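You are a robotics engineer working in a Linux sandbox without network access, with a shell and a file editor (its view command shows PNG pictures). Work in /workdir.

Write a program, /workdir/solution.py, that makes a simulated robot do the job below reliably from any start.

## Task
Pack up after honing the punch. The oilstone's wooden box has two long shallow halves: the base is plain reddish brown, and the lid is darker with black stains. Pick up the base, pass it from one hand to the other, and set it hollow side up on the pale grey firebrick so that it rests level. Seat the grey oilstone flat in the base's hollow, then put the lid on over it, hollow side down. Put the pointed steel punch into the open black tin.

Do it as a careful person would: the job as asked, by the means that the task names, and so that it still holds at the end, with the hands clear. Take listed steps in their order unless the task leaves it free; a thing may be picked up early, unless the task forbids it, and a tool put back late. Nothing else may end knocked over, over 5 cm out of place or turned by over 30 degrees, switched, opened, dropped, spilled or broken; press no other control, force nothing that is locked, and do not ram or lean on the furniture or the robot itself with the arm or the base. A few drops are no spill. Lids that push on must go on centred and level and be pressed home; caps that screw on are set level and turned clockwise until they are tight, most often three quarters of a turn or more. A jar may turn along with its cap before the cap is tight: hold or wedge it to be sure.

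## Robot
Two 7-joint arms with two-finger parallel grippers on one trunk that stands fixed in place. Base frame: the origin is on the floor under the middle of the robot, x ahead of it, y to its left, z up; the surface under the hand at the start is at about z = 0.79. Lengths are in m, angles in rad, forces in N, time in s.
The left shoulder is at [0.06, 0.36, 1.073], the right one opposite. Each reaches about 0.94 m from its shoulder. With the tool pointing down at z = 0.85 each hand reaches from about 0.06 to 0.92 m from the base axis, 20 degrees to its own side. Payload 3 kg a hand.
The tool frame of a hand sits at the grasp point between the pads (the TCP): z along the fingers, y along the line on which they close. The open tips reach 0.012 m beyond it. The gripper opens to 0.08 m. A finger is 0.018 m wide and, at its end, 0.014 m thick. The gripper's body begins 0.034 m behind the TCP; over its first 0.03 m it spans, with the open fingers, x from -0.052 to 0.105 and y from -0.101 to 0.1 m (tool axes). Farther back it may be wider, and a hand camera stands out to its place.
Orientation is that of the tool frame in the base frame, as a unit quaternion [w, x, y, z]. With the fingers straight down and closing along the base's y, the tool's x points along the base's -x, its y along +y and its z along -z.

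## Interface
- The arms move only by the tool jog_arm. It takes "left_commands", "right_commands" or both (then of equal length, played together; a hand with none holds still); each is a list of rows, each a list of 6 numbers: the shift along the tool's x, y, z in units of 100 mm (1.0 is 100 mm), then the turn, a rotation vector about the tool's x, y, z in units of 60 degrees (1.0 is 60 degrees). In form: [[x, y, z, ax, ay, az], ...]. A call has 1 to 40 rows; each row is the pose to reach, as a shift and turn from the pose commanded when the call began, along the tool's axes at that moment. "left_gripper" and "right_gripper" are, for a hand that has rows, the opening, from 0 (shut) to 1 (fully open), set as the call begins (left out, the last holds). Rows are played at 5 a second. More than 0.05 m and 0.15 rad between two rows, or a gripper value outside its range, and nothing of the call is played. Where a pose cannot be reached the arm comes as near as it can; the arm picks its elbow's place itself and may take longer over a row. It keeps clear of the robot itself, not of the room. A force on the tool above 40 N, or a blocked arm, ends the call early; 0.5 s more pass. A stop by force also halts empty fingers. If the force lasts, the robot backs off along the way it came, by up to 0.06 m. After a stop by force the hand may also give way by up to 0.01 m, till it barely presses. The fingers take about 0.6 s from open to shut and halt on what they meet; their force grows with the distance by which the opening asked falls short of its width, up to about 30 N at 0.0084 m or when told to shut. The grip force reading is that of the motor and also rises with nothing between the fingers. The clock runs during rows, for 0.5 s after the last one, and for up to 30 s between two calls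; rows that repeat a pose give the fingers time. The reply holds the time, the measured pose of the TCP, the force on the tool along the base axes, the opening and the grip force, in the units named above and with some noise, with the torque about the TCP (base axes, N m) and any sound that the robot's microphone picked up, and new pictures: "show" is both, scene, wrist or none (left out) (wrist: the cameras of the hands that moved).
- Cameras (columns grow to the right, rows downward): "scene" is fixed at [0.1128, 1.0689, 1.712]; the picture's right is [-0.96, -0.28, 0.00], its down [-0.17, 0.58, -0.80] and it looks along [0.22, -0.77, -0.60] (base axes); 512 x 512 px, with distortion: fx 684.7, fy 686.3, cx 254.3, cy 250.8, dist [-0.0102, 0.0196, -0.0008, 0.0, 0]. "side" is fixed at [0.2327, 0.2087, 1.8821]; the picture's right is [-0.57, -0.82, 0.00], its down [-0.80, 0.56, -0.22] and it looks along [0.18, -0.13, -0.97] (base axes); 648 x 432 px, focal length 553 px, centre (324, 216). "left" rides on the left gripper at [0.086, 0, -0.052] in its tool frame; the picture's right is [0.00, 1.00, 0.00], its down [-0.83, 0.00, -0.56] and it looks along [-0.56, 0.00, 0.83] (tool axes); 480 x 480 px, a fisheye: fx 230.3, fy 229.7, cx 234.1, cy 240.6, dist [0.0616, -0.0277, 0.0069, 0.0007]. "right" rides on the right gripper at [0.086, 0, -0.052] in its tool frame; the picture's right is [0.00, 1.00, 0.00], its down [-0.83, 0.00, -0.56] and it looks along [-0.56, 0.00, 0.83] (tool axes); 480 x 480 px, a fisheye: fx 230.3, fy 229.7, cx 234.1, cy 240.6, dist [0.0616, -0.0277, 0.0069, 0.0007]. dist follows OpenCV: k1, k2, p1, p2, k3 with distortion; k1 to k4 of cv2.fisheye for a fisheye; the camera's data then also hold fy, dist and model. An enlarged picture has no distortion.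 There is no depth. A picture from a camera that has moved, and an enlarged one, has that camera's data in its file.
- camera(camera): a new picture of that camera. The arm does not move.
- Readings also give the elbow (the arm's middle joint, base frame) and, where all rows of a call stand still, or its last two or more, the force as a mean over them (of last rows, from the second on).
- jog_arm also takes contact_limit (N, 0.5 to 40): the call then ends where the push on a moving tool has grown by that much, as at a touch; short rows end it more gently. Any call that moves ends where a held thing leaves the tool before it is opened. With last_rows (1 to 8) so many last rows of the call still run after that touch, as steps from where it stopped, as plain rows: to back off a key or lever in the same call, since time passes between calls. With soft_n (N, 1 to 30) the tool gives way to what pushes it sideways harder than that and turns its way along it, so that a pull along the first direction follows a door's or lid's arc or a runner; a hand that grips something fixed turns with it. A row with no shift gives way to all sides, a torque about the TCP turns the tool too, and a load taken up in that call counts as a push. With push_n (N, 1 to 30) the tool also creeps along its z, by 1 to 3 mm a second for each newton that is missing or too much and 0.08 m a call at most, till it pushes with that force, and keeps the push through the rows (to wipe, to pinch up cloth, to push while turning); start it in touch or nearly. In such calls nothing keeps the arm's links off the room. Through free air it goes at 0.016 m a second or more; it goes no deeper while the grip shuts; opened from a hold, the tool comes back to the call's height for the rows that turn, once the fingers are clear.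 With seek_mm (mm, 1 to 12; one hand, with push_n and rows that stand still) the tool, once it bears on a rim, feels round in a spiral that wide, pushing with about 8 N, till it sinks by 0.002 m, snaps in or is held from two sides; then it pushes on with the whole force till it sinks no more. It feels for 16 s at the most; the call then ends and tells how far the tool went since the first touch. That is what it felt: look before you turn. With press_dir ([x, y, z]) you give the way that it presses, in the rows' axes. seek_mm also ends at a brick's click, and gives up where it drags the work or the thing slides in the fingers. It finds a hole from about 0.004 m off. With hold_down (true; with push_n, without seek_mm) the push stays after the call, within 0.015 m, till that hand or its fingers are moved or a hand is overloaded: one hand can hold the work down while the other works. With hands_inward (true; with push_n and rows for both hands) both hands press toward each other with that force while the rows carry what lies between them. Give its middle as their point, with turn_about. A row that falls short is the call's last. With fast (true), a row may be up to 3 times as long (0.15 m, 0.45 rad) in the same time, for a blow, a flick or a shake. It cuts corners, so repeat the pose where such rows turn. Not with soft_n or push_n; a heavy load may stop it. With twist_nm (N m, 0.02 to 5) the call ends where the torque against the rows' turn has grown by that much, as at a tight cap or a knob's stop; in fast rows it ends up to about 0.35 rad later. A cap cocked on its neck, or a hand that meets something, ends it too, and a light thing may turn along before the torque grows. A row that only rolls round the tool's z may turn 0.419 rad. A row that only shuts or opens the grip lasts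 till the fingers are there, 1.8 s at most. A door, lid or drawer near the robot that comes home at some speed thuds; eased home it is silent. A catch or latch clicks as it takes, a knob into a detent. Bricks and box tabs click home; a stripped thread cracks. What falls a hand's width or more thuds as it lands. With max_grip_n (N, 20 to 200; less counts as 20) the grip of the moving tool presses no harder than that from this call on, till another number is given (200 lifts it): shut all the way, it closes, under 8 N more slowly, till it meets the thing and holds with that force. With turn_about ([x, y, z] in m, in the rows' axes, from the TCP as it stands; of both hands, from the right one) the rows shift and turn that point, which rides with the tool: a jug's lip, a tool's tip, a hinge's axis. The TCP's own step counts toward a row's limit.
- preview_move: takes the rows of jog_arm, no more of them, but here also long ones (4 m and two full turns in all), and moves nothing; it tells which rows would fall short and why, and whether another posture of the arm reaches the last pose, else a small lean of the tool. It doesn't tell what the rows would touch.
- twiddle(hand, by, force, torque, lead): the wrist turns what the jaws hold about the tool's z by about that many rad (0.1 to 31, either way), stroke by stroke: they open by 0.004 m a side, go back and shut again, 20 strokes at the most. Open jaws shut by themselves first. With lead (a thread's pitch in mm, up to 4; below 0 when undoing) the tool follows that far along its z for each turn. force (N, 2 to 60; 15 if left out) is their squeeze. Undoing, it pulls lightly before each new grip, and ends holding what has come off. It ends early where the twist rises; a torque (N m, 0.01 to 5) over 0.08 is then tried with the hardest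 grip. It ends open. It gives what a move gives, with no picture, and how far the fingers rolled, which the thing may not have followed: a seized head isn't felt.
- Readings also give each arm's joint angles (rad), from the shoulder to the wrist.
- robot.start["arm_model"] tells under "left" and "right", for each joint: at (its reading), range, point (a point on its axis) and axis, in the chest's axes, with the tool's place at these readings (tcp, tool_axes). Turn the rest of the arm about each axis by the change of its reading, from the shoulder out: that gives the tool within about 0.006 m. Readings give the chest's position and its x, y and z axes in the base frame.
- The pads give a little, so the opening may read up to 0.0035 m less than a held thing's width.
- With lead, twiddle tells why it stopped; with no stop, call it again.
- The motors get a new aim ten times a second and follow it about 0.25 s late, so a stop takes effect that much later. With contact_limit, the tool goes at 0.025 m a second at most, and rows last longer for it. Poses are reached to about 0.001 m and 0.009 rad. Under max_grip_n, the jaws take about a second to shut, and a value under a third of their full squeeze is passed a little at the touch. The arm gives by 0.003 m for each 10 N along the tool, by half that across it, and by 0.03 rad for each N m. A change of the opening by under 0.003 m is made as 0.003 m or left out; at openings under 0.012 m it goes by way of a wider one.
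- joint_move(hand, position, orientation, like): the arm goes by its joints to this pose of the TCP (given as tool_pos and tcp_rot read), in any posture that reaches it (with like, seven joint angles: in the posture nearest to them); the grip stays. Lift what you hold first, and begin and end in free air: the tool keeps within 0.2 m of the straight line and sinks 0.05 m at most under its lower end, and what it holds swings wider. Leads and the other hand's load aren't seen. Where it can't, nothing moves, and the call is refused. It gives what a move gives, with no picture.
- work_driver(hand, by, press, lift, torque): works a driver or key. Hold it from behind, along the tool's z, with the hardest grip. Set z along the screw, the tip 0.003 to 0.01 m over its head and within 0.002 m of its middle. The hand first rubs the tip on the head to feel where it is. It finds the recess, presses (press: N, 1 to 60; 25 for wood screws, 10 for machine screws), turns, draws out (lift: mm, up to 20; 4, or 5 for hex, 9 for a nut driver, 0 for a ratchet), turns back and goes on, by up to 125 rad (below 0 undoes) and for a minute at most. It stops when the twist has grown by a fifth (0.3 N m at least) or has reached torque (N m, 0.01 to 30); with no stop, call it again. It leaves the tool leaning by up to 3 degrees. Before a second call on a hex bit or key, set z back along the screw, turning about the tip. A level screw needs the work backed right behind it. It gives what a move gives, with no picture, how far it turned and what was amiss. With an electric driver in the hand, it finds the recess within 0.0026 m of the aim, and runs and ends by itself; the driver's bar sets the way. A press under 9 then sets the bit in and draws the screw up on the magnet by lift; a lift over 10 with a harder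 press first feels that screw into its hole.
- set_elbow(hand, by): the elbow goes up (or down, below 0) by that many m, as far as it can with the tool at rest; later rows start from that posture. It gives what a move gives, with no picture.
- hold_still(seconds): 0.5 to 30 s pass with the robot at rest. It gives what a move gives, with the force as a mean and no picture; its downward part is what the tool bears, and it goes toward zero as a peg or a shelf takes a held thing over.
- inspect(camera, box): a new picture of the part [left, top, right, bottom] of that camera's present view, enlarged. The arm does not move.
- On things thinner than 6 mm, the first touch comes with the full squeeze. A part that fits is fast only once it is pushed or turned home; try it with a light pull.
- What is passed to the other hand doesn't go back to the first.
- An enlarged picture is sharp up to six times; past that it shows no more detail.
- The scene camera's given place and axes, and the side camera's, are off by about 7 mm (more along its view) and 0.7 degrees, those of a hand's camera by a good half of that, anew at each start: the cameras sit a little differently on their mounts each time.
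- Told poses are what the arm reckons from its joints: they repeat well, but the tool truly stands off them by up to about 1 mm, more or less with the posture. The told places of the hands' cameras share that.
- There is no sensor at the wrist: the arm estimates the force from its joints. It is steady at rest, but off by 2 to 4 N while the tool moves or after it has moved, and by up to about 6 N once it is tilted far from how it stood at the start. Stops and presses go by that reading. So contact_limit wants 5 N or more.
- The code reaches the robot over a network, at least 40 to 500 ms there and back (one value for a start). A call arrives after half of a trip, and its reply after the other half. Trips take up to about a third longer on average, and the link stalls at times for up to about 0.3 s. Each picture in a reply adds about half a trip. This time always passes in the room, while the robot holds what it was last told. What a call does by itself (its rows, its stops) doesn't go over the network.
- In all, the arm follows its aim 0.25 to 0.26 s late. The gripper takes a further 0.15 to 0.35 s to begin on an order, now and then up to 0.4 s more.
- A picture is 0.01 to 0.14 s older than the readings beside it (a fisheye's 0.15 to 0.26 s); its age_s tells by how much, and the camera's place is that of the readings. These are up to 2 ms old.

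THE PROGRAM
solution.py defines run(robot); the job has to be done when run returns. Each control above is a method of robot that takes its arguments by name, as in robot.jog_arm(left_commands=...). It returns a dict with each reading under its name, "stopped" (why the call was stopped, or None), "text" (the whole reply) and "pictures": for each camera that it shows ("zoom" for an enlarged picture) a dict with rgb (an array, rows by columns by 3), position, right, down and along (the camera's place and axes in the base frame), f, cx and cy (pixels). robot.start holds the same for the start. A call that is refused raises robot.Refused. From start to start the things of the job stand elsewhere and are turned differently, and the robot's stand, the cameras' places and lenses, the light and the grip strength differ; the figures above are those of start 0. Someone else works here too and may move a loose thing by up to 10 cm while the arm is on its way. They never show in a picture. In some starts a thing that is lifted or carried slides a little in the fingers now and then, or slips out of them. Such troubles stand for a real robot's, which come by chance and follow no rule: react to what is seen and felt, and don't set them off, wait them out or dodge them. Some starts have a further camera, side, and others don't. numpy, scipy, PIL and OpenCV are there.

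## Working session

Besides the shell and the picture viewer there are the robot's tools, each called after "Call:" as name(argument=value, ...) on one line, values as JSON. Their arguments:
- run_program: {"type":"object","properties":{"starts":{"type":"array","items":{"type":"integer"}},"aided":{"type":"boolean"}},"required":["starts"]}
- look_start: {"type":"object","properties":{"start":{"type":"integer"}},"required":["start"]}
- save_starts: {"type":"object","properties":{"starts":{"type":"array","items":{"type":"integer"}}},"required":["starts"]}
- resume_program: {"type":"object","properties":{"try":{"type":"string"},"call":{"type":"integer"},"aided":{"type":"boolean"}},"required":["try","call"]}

Start 0 reads:
clock: 0.0
left_tool_pos: [0.5031, 0.438, 1.2569]
left_tcp_rot: [0.001, -0.001, 1.0, 0.0]
left_contact_force: [0.0, 0.0, 0.0]
left_torque: [0.0, 0.0, 0.0]
left_opening: 0.08
left_gripper_force: 0.1
left_joint angles: [-0.119, -0.333, -0.045, 1.95, -0.014, 1.525, -0.161]
left_elbow: [0.034, 0.3611, 1.399]
right_tool_pos: [0.613, -0.0356, 1.1733]
right_tcp_rot: [0.001, 0.0, 1.0, 0.0]
right_contact_force: [0.0, 0.0, 0.0]
right_torque: [0.0, 0.0, 0.0]
right_opening: 0.08
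right_gripper_force: 0.1
right_joint angles: [0.466, 0.26, 0.077, 1.464, -0.021, 1.417, 0.543]
right_elbow: [0.201, -0.282, 1.357]
chest position: [-0.0001, 0.0, 1.0731]
chest axes: [[1.0, 0.0, 0.0], [0.0, 1.0, 0.0], [0.0, 0.0, 1.0]]
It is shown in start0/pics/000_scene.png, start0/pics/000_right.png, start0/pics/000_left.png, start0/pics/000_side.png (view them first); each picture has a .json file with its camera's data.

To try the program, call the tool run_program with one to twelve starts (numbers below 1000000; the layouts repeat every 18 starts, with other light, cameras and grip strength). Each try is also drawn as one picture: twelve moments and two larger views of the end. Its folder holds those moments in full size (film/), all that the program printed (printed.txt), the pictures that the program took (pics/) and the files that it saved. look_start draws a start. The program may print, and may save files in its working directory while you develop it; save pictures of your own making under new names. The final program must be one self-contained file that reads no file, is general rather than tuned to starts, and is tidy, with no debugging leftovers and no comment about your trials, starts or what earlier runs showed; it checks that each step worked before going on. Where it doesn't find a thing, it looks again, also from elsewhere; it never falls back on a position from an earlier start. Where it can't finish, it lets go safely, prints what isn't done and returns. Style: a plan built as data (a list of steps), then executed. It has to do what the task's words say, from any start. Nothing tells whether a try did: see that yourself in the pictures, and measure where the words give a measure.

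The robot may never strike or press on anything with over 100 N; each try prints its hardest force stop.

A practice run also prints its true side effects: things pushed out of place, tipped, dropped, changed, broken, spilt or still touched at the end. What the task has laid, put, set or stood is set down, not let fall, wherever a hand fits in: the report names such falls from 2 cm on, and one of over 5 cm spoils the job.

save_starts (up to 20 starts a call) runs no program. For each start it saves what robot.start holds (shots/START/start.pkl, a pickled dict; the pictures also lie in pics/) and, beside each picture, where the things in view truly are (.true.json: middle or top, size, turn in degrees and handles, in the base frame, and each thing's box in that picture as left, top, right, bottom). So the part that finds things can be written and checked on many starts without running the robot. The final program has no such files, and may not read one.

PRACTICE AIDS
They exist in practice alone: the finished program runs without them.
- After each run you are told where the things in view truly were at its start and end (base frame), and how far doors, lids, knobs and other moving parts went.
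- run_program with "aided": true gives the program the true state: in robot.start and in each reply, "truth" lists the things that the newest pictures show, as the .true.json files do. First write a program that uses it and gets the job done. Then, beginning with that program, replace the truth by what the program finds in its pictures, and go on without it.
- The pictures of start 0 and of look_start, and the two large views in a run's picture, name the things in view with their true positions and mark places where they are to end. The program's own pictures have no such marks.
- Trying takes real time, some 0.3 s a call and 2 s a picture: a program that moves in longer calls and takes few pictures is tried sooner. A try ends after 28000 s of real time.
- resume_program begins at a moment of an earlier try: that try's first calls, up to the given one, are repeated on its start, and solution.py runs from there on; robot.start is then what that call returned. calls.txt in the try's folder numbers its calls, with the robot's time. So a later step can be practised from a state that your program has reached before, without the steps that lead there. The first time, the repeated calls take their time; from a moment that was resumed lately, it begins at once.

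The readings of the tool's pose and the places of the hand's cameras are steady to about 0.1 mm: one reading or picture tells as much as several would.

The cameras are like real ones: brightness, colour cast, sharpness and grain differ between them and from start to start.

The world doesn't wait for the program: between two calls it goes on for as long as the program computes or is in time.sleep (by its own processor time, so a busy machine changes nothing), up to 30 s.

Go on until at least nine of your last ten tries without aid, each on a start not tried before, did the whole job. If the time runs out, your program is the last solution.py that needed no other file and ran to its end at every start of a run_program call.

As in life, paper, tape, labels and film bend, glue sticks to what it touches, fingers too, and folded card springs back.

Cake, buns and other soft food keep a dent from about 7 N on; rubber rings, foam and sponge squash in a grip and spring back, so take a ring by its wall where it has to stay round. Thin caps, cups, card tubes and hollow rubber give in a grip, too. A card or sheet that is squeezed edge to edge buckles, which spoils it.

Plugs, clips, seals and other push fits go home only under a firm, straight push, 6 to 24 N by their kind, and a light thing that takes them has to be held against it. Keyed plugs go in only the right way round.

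```bash
cd /workdir && ls -laR . | head -50 && cat start0/pics/*.json; nproc; free -g; python3 -c "import cv2, scipy, numpy; print(cv2.__version__, scipy.__version__, numpy.__version__)"; pip list 2>/dev/null
```

```text
.:
total 16
drwxr-xr-x  4 agent agent 4096 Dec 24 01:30 .
drwxr-xr-x 22 root  root  4096 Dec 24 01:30 ..
drwxr-xr-x  2 agent agent 4096 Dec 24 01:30 pics
drwxr-xr-x  3 agent agent 4096 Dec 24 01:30 start0

./pics:
total 8
drwxr-xr-x 2 agent agent 4096 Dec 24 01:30 .
drwxr-xr-x 4 agent agent 4096 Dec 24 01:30 ..

./start0:
total 12
drwxr-xr-x 3 agent agent 4096 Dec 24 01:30 .
drwxr-xr-x 4 agent agent 4096 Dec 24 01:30 ..
drwxr-xr-x 2 agent agent 4096 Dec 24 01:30 pics

./start0/pics:
total 1440
drwxr-xr-x 2 agent agent   4096 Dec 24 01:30 .
drwxr-xr-x 3 agent agent   4096 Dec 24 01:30 ..
-rw-r--r-- 1 agent agent    272 Jan  1  1970 000_left.json
-rw-r--r-- 1 agent agent 319645 Jan  1  1970 000_left.png
-rw-r--r-- 1 agent agent    274 Jan  1  1970 000_right.json
-rw-r--r-- 1 agent agent 332012 Jan  1  1970 000_right.png
-rw-r--r-- 1 agent agent    274 Jan  1  1970 000_scene.json
-rw-r--r-- 1 agent agent 373815 Jan  1  1970 000_scene.png
-rw-r--r-- 1 agent agent    198 Jan  1  1970 000_side.json
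-rw-r--r-- 1 agent agent 413408 Jan  1  1970 000_side.png
{"position": [0.417, 0.4369, 1.3088], "right": [-0.0023, 1.0, -0.0017], "down": [0.8265, 0.0029, 0.5629], "along": [0.5629, -0.0001, -0.8265], "f": 230.3, "cx": 234.1, "cy": 240.6, "fy": 229.7, "dist": [0.0616, -0.0277, 0.0069, 0.0007], "model": "fisheye", "age_s": 0.186}{"position": [0.5266, -0.0355, 1.2245], "right": [-0.0002, 1.0, -0.0014], "down": [0.8263, 0.0009, 0.5632], "along": [0.5632, -0.0011, -0.8263], "f": 230.3, "cx": 234.1, "cy": 240.6, "fy": 229.7, "dist": [0.0616, -0.0277, 0.0069, 0.0007], "model": "fisheye", "age_s": 0.202}{"position": [0.1128, 1.0689, 1.712], "right": [-0.9606, -0.2781, 0.0], "down": [-0.1666, 0.5755, -0.8007], "along": [0.2227, -0.7691, -0.5991], "f": 684.7, "cx": 254.3, "cy": 250.8, "fy": 686.3, "dist": [-0.0102, 0.0196, -0.0008, 0.0, 0], "model": "radial", "age_s": 0.127}{"position": [0.2327, 0.2087, 1.8821], "right": [-0.574, -0.8188, 0.0], "down": [-0.7982, 0.5596, -0.2228], "along": [0.1825, -0.1279, -0.9749], "f": 552.6, "cx": 324.0, "cy": 216.0, "age_s": 0.108}2
               total        used        free      shared  buff/cache   available
Mem:               3           0           3           0           0           3
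Swap:              0           0           0
4.12.0 1.16.1 2.3.5
```

View /workdir/start0/pics/000_scene.png

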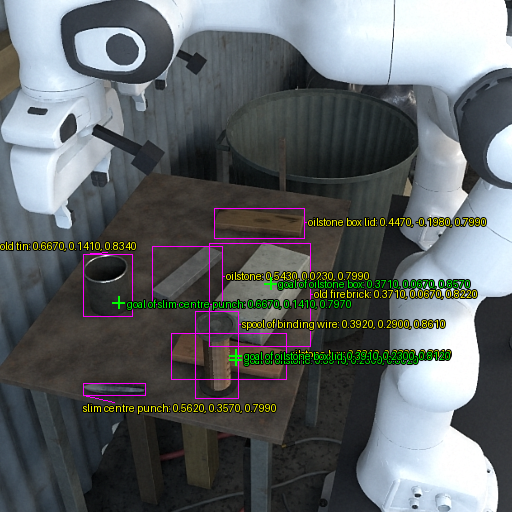

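View /workdir/start0/pics/000_right.png

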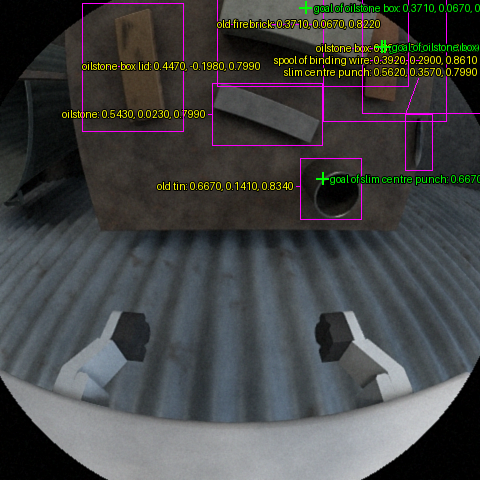

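View /workdir/start0/pics/000_left.png

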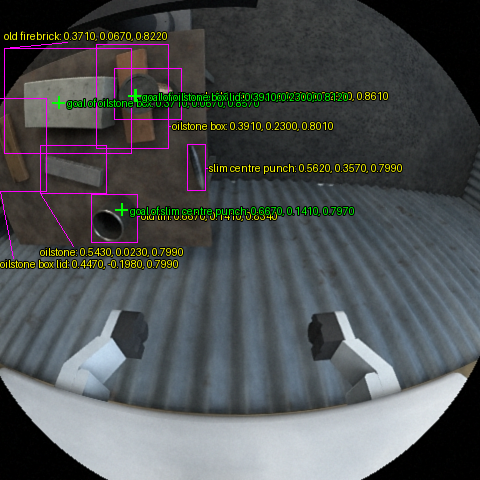

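View /workdir/start0/pics/000_side.png

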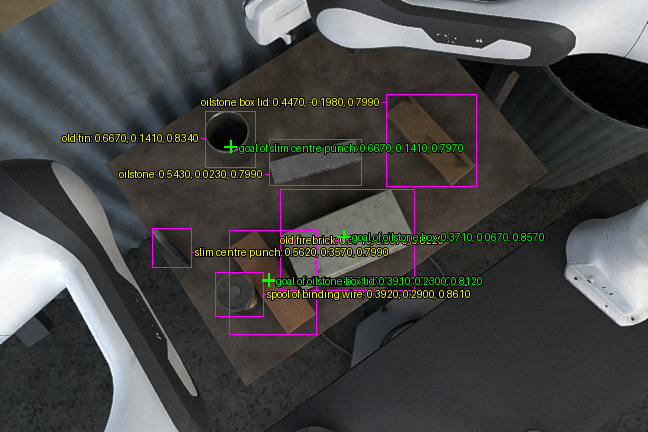

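Call:
save_starts(starts=[0,1,2,3,4,5,6,7,8,9,10,11,12,13,14,15,16,17])

```text
shots/0: start.pkl, pics/000_scene.true.json, pics/000_right.true.json, pics/000_left.true.json, pics/000_side.true.json
shots/1: start.pkl, pics/000_scene.true.json, pics/000_right.true.json, pics/000_left.true.json, pics/000_side.true.json
shots/2: start.pkl, pics/000_scene.true.json, pics/000_right.true.json, pics/000_left.true.json, pics/000_side.true.json
shots/3: start.pkl, pics/000_scene.true.json, pics/000_right.true.json, pics/000_left.true.json, pics/000_side.true.json
shots/4: start.pkl, pics/000_scene.true.json, pics/000_right.true.json, pics/000_left.true.json, pics/000_side.true.json
shots/5: start.pkl, pics/000_scene.true.json, pics/000_right.true.json, pics/000_left.true.json, pics/000_side.true.json
shots/6: start.pkl, pics/000_scene.true.json, pics/000_right.true.json, pics/000_left.true.json, pics/000_side.true.json
shots/7: start.pkl, pics/000_scene.true.json, pics/000_right.true.json, pics/000_left.true.json, pics/000_side.true.json
shots/8: start.pkl, pics/000_scene.true.json, pics/000_right.true.json, pics/000_left.true.json, pics/000_side.true.json
shots/9: start.pkl, pics/000_scene.true.json, pics/000_right.true.json, pics/000_left.true.json, pics/000_side.true.json
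shots/10: start.pkl, pics/000_scene.true.json, pics/000_right.true.json, pics/000_left.true.json, pics/000_side.true.json
shots/11: start.pkl, pics/000_scene.true.json, pics/000_right.true.json, pics/000_left.true.json, pics/000_side.true.json
shots/12: start.pkl, pics/000_scene.true.json, pics/000_right.true.json, pics/000_left.true.json, pics/000_side.true.json
shots/13: start.pkl, pics/000_scene.true.json, pics/000_right.true.json, pics/000_left.true.json, pics/000_side.true.json
shots/14: start.pkl, pics/000_scene.true.json, pics/000_right.true.json, pics/000_left.true.json, pics/000_side.true.json
shots/15: start.pkl, pics/000_scene.true.json, pics/000_right.true.json, pics/000_left.true.json, pics/000_side.true.json
shots/16: start.pkl, pics/000_scene.true.json, pics/000_right.true.json, pics/000_left.true.json, pics/000_side.true.json
shots/17: start.pkl, pics/000_scene.true.json, pics/000_right.true.json, pics/000_left.true.json, pics/000_side.true.json
```

```bash
cd /workdir && ls -R shots/0; cat shots/0/pics/000_side.true.json; python3 -c "
import pickle
d=pickle.load(open('shots/0/start.pkl','rb'))
for k,v in d.items():
    if k!='pictures': print(k, v)
    else:
        for c,p in v.items(): print(c,{a:(b if a!='rgb' else b.shape) for a,b in p.items()})
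"
```

```text
shots/0:
pics
start.pkl

shots/0/pics:
000_left.json
000_left.png
000_left.true.json
000_right.json
000_right.png
000_right.true.json
000_scene.json
000_scene.png
000_scene.true.json
000_side.json
000_side.png
000_side.true.json
{"time_s": 0.0, "things": [{"name": "oilstone box", "centre": [0.391, 0.23, 0.801], "size": [0.203, 0.066, 0.016], "yaw": 1.0, "tilt": 175, "foot_top_z": [0.79, 0.812], "box": [229, 230, 316, 334]}, {"name": "old firebrick", "centre": [0.371, 0.067, 0.822], "size": [0.23, 0.11, 0.064], "yaw": -102.0, "tilt": 0, "foot_top_z": [0.79, 0.854], "box": [280, 189, 414, 290]}, {"name": "oilstone", "centre": [0.543, 0.023, 0.799], "size": [0.182, 0.045, 0.018], "yaw": -109.0, "tilt": 0, "foot_top_z": [0.79, 0.808], "box": [269, 139, 361, 185]}, {"name": "oilstone box", "top": [0.391, 0.23, 0.802], "size": [0.187, 0.05], "yaw": 1.0}, {"name": "oilstone box lid", "centre": [0.447, -0.198, 0.799], "size": [0.203, 0.066, 0.018], "yaw": 5.0, "tilt": 0, "foot_top_z": [0.79, 0.807], "box": [386, 94, 476, 186]}, {"name": "slim centre punch", "centre": [0.562, 0.357, 0.799], "size": [0.11, 0.018, 0.018], "yaw": 11.0, "tilt": 0, "foot_top_z": [0.79, 0.808], "box": [152, 228, 191, 267]}, {"name": "old tin", "centre": [0.667, 0.141, 0.834], "size": [0.084, 0.084, 0.088], "yaw": 139.0, "tilt": 0, "foot_top_z": [0.79, 0.878], "box": [205, 111, 255, 167]}, {"name": "spool of binding wire", "centre": [0.392, 0.29, 0.861], "size": [0.068, 0.068, 0.142], "yaw": -90.0, "tilt": 0, "foot_top_z": [0.79, 0.932], "box": [215, 272, 263, 316]}]}stopped None
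text clock: 0.0
left_tool_pos: [0.5031, 0.438, 1.2569]
left_tcp_rot: [0.001, -0.001, 1.0, 0.0]
left_contact_force: [0.0, 0.0, 0.0]
left_torque: [0.0, 0.0, 0.0]
left_opening: 0.08
left_gripper_force: 0.1
left_joint angles: [-0.119, -0.333, -0.045, 1.95, -0.014, 1.525, -0.161]
left_elbow: [0.034, 0.3611, 1.399]
right_tool_pos: [0.613, -0.0356, 1.1733]
right_tcp_rot: [0.001, 0.0, 1.0, 0.0]
right_contact_force: [0.0, 0.0, 0.0]
right_torque: [0.0, 0.0, 0.0]
right_opening: 0.08
right_gripper_force: 0.1
right_joint angles: [0.466, 0.26, 0.077, 1.464, -0.021, 1.417, 0.543]
right_elbow: [0.201, -0.282, 1.357]
chest position: [-0.0001, 0.0, 1.0731]
chest axes: [[1.0, 0.0, 0.0], [0.0, 1.0, 0.0], [0.0, 0.0, 1.0]]
clock 0.0
left_tool_pos [0.5031, 0.438, 1.2569]
left_tcp_rot [0.001, -0.001, 1.0, 0.0]
left_contact_force [0.0, 0.0, 0.0]
left_torque [0.0, 0.0, 0.0]
left_opening 0.08
left_gripper_force 0.1
left_joint angles [-0.119, -0.333, -0.045, 1.95, -0.014, 1.525, -0.161]
left_elbow [0.034, 0.3611, 1.399]
right_tool_pos [0.613, -0.0356, 1.1733]
right_tcp_rot [0.001, 0.0, 1.0, 0.0]
right_contact_force [0.0, 0.0, 0.0]
right_torque [0.0, 0.0, 0.0]
right_opening 0.08
right_gripper_force 0.1
right_joint angles [0.466, 0.26, 0.077, 1.464, -0.021, 1.417, 0.543]
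right_elbow [0.201, -0.282, 1.357]
chest position [-0.0001, 0.0, 1.0731]
chest axes [[1.0, 0.0, 0.0], [0.0, 1.0, 0.0], [0.0, 0.0, 1.0]]
scene {'position': array([0.1128, 1.0689, 1.712 ]), 'right': array([-0.9606, -0.2781,  0.    ]), 'down': array([-0.1666,  0.5755, -0.8007]), 'along': array([ 0.2227, -0.7691, -0.5991]), 'f': 684.7, 'cx': 254.3, 'cy': 250.8, 'fy': 686.3, 'dist': array([-0.0102,  0.0196, -0.0008,  0.    ,  0.    ]), 'model': 'radial', 'age_s': 0.127, 'rgb': (512, 512, 3)}
right {'position': array([ 0.5266, -0.0355,  1.2245]), 'right': array([-2.0e-04,  1.0e+00, -1.4e-03]), 'down': array([0.8263, 0.0009, 0.5632]), 'along': array([ 0.5632, -0.0011, -0.8263]), 'f': 230.3, 'cx': 234.1, 'cy': 240.6, 'fy': 229.7, 'dist': array([ 0.0616, -0.0277,  0.0069,  0.0007]), 'model': 'fisheye', 'age_s': 0.202, 'rgb': (480, 480, 3)}
left {'position': array([0.417 , 0.4369, 1.3088]), 'right': array([-0.0023,  1.    , -0.0017]), 'down': array([0.8265, 0.0029, 0.5629]), 'along': array([ 5.629e-01, -1.000e-04, -8.265e-01]), 'f': 230.3, 'cx': 234.1, 'cy': 240.6, 'fy': 229.7, 'dist': array([ 0.0616, -0.0277,  0.0069,  0.0007]), 'model': 'fisheye', 'age_s': 0.186, 'rgb': (480, 480, 3)}
side {'position': array([0.2327, 0.2087, 1.8821]), 'right': array([-0.574 , -0.8188,  0.    ]), 'down': array([-0.7982,  0.5596, -0.2228]), 'along': array([ 0.1825, -0.1279, -0.9749]), 'f': 552.6, 'cx': 324.0, 'cy': 216.0, 'age_s': 0.108, 'rgb': (432, 648, 3)}
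arm_model {'left': {'at': [-0.11868, -0.33371, -0.0459, 1.94883, -0.01396, 1.52542, -0.1597], 'range': [[-2.86234, 2.86234], [-1.72788, 1.72788], [-2.86234, 2.86234], [0.10472, 3.03687], [-2.86234, 2.86234], [-0.57596, 3.12414], [-3.64774, 2.07694]], 'point': [[0.06, 0.36, 0.0], [0.06, 0.36, 0.0], [-0.0428, 0.3477, 0.2986], [0.0341, 0.3607, 0.3256], [0.4161, 0.4242, 0.3909], [0.4161, 0.4242, 0.3909], [0.5031, 0.4382, 0.284]], 'axis': [[0.0, 0.0, -1.0], [-0.1184, 0.993, 0.0], [0.3253, 0.0388, -0.9448], [-0.1613, 0.9868, -0.015], [-0.986, -0.1605, 0.0445], [-0.1607, 0.987, -0.001], [-0.001, 0.0008, 1.0]], 'slides': [False, False, False, False, False, False, False], 'tcp': [0.5032, 0.4381, 0.184], 'tool_axes': [[-1.0, -0.0016, -0.001], [-0.0016, 1.0, -0.0008], [0.001, -0.0008, -1.0]]}, 'right': {'at': [0.46548, 0.26058, 0.07732, 1.46381, -0.02147, 1.41686, 0.54367], 'range': [[-2.86234, 2.86234], [-1.72788, 1.72788], [-2.86234, 2.86234], [0.10472, 3.03687], [-2.86234, 2.86234], [-0.57596, 3.12414], [-3.64774, 2.07694]], 'point': [[0.06, -0.36, 0.0], [0.06, -0.36, 0.0], [0.1328, -0.3235, 0.3053], [0.2009, -0.2821, 0.2841], [0.5375, -0.0809, 0.3072], [0.5375, -0.0809, 0.3072], [0.6129, -0.0355, 0.2003]], 'axis': [[0.0, 0.0, 1.0], [-0.4488, 0.8936, 0.0], [0.2303, 0.1156, 0.9662], [-0.5141, 0.8575, 0.0199], [0.8461, 0.5108, -0.1523], [-0.517, 0.856, -0.0013], [0.0016, -0.0006, -1.0]], 'slides': [False, False, False, False, False, False, False], 'tcp': [0.6131, -0.0355, 0.1003], 'tool_axes': [[-1.0, 0.0003, -0.0016], [0.0003, 1.0, -0.0006], [0.0016, -0.0006, -1.0]]}}
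```

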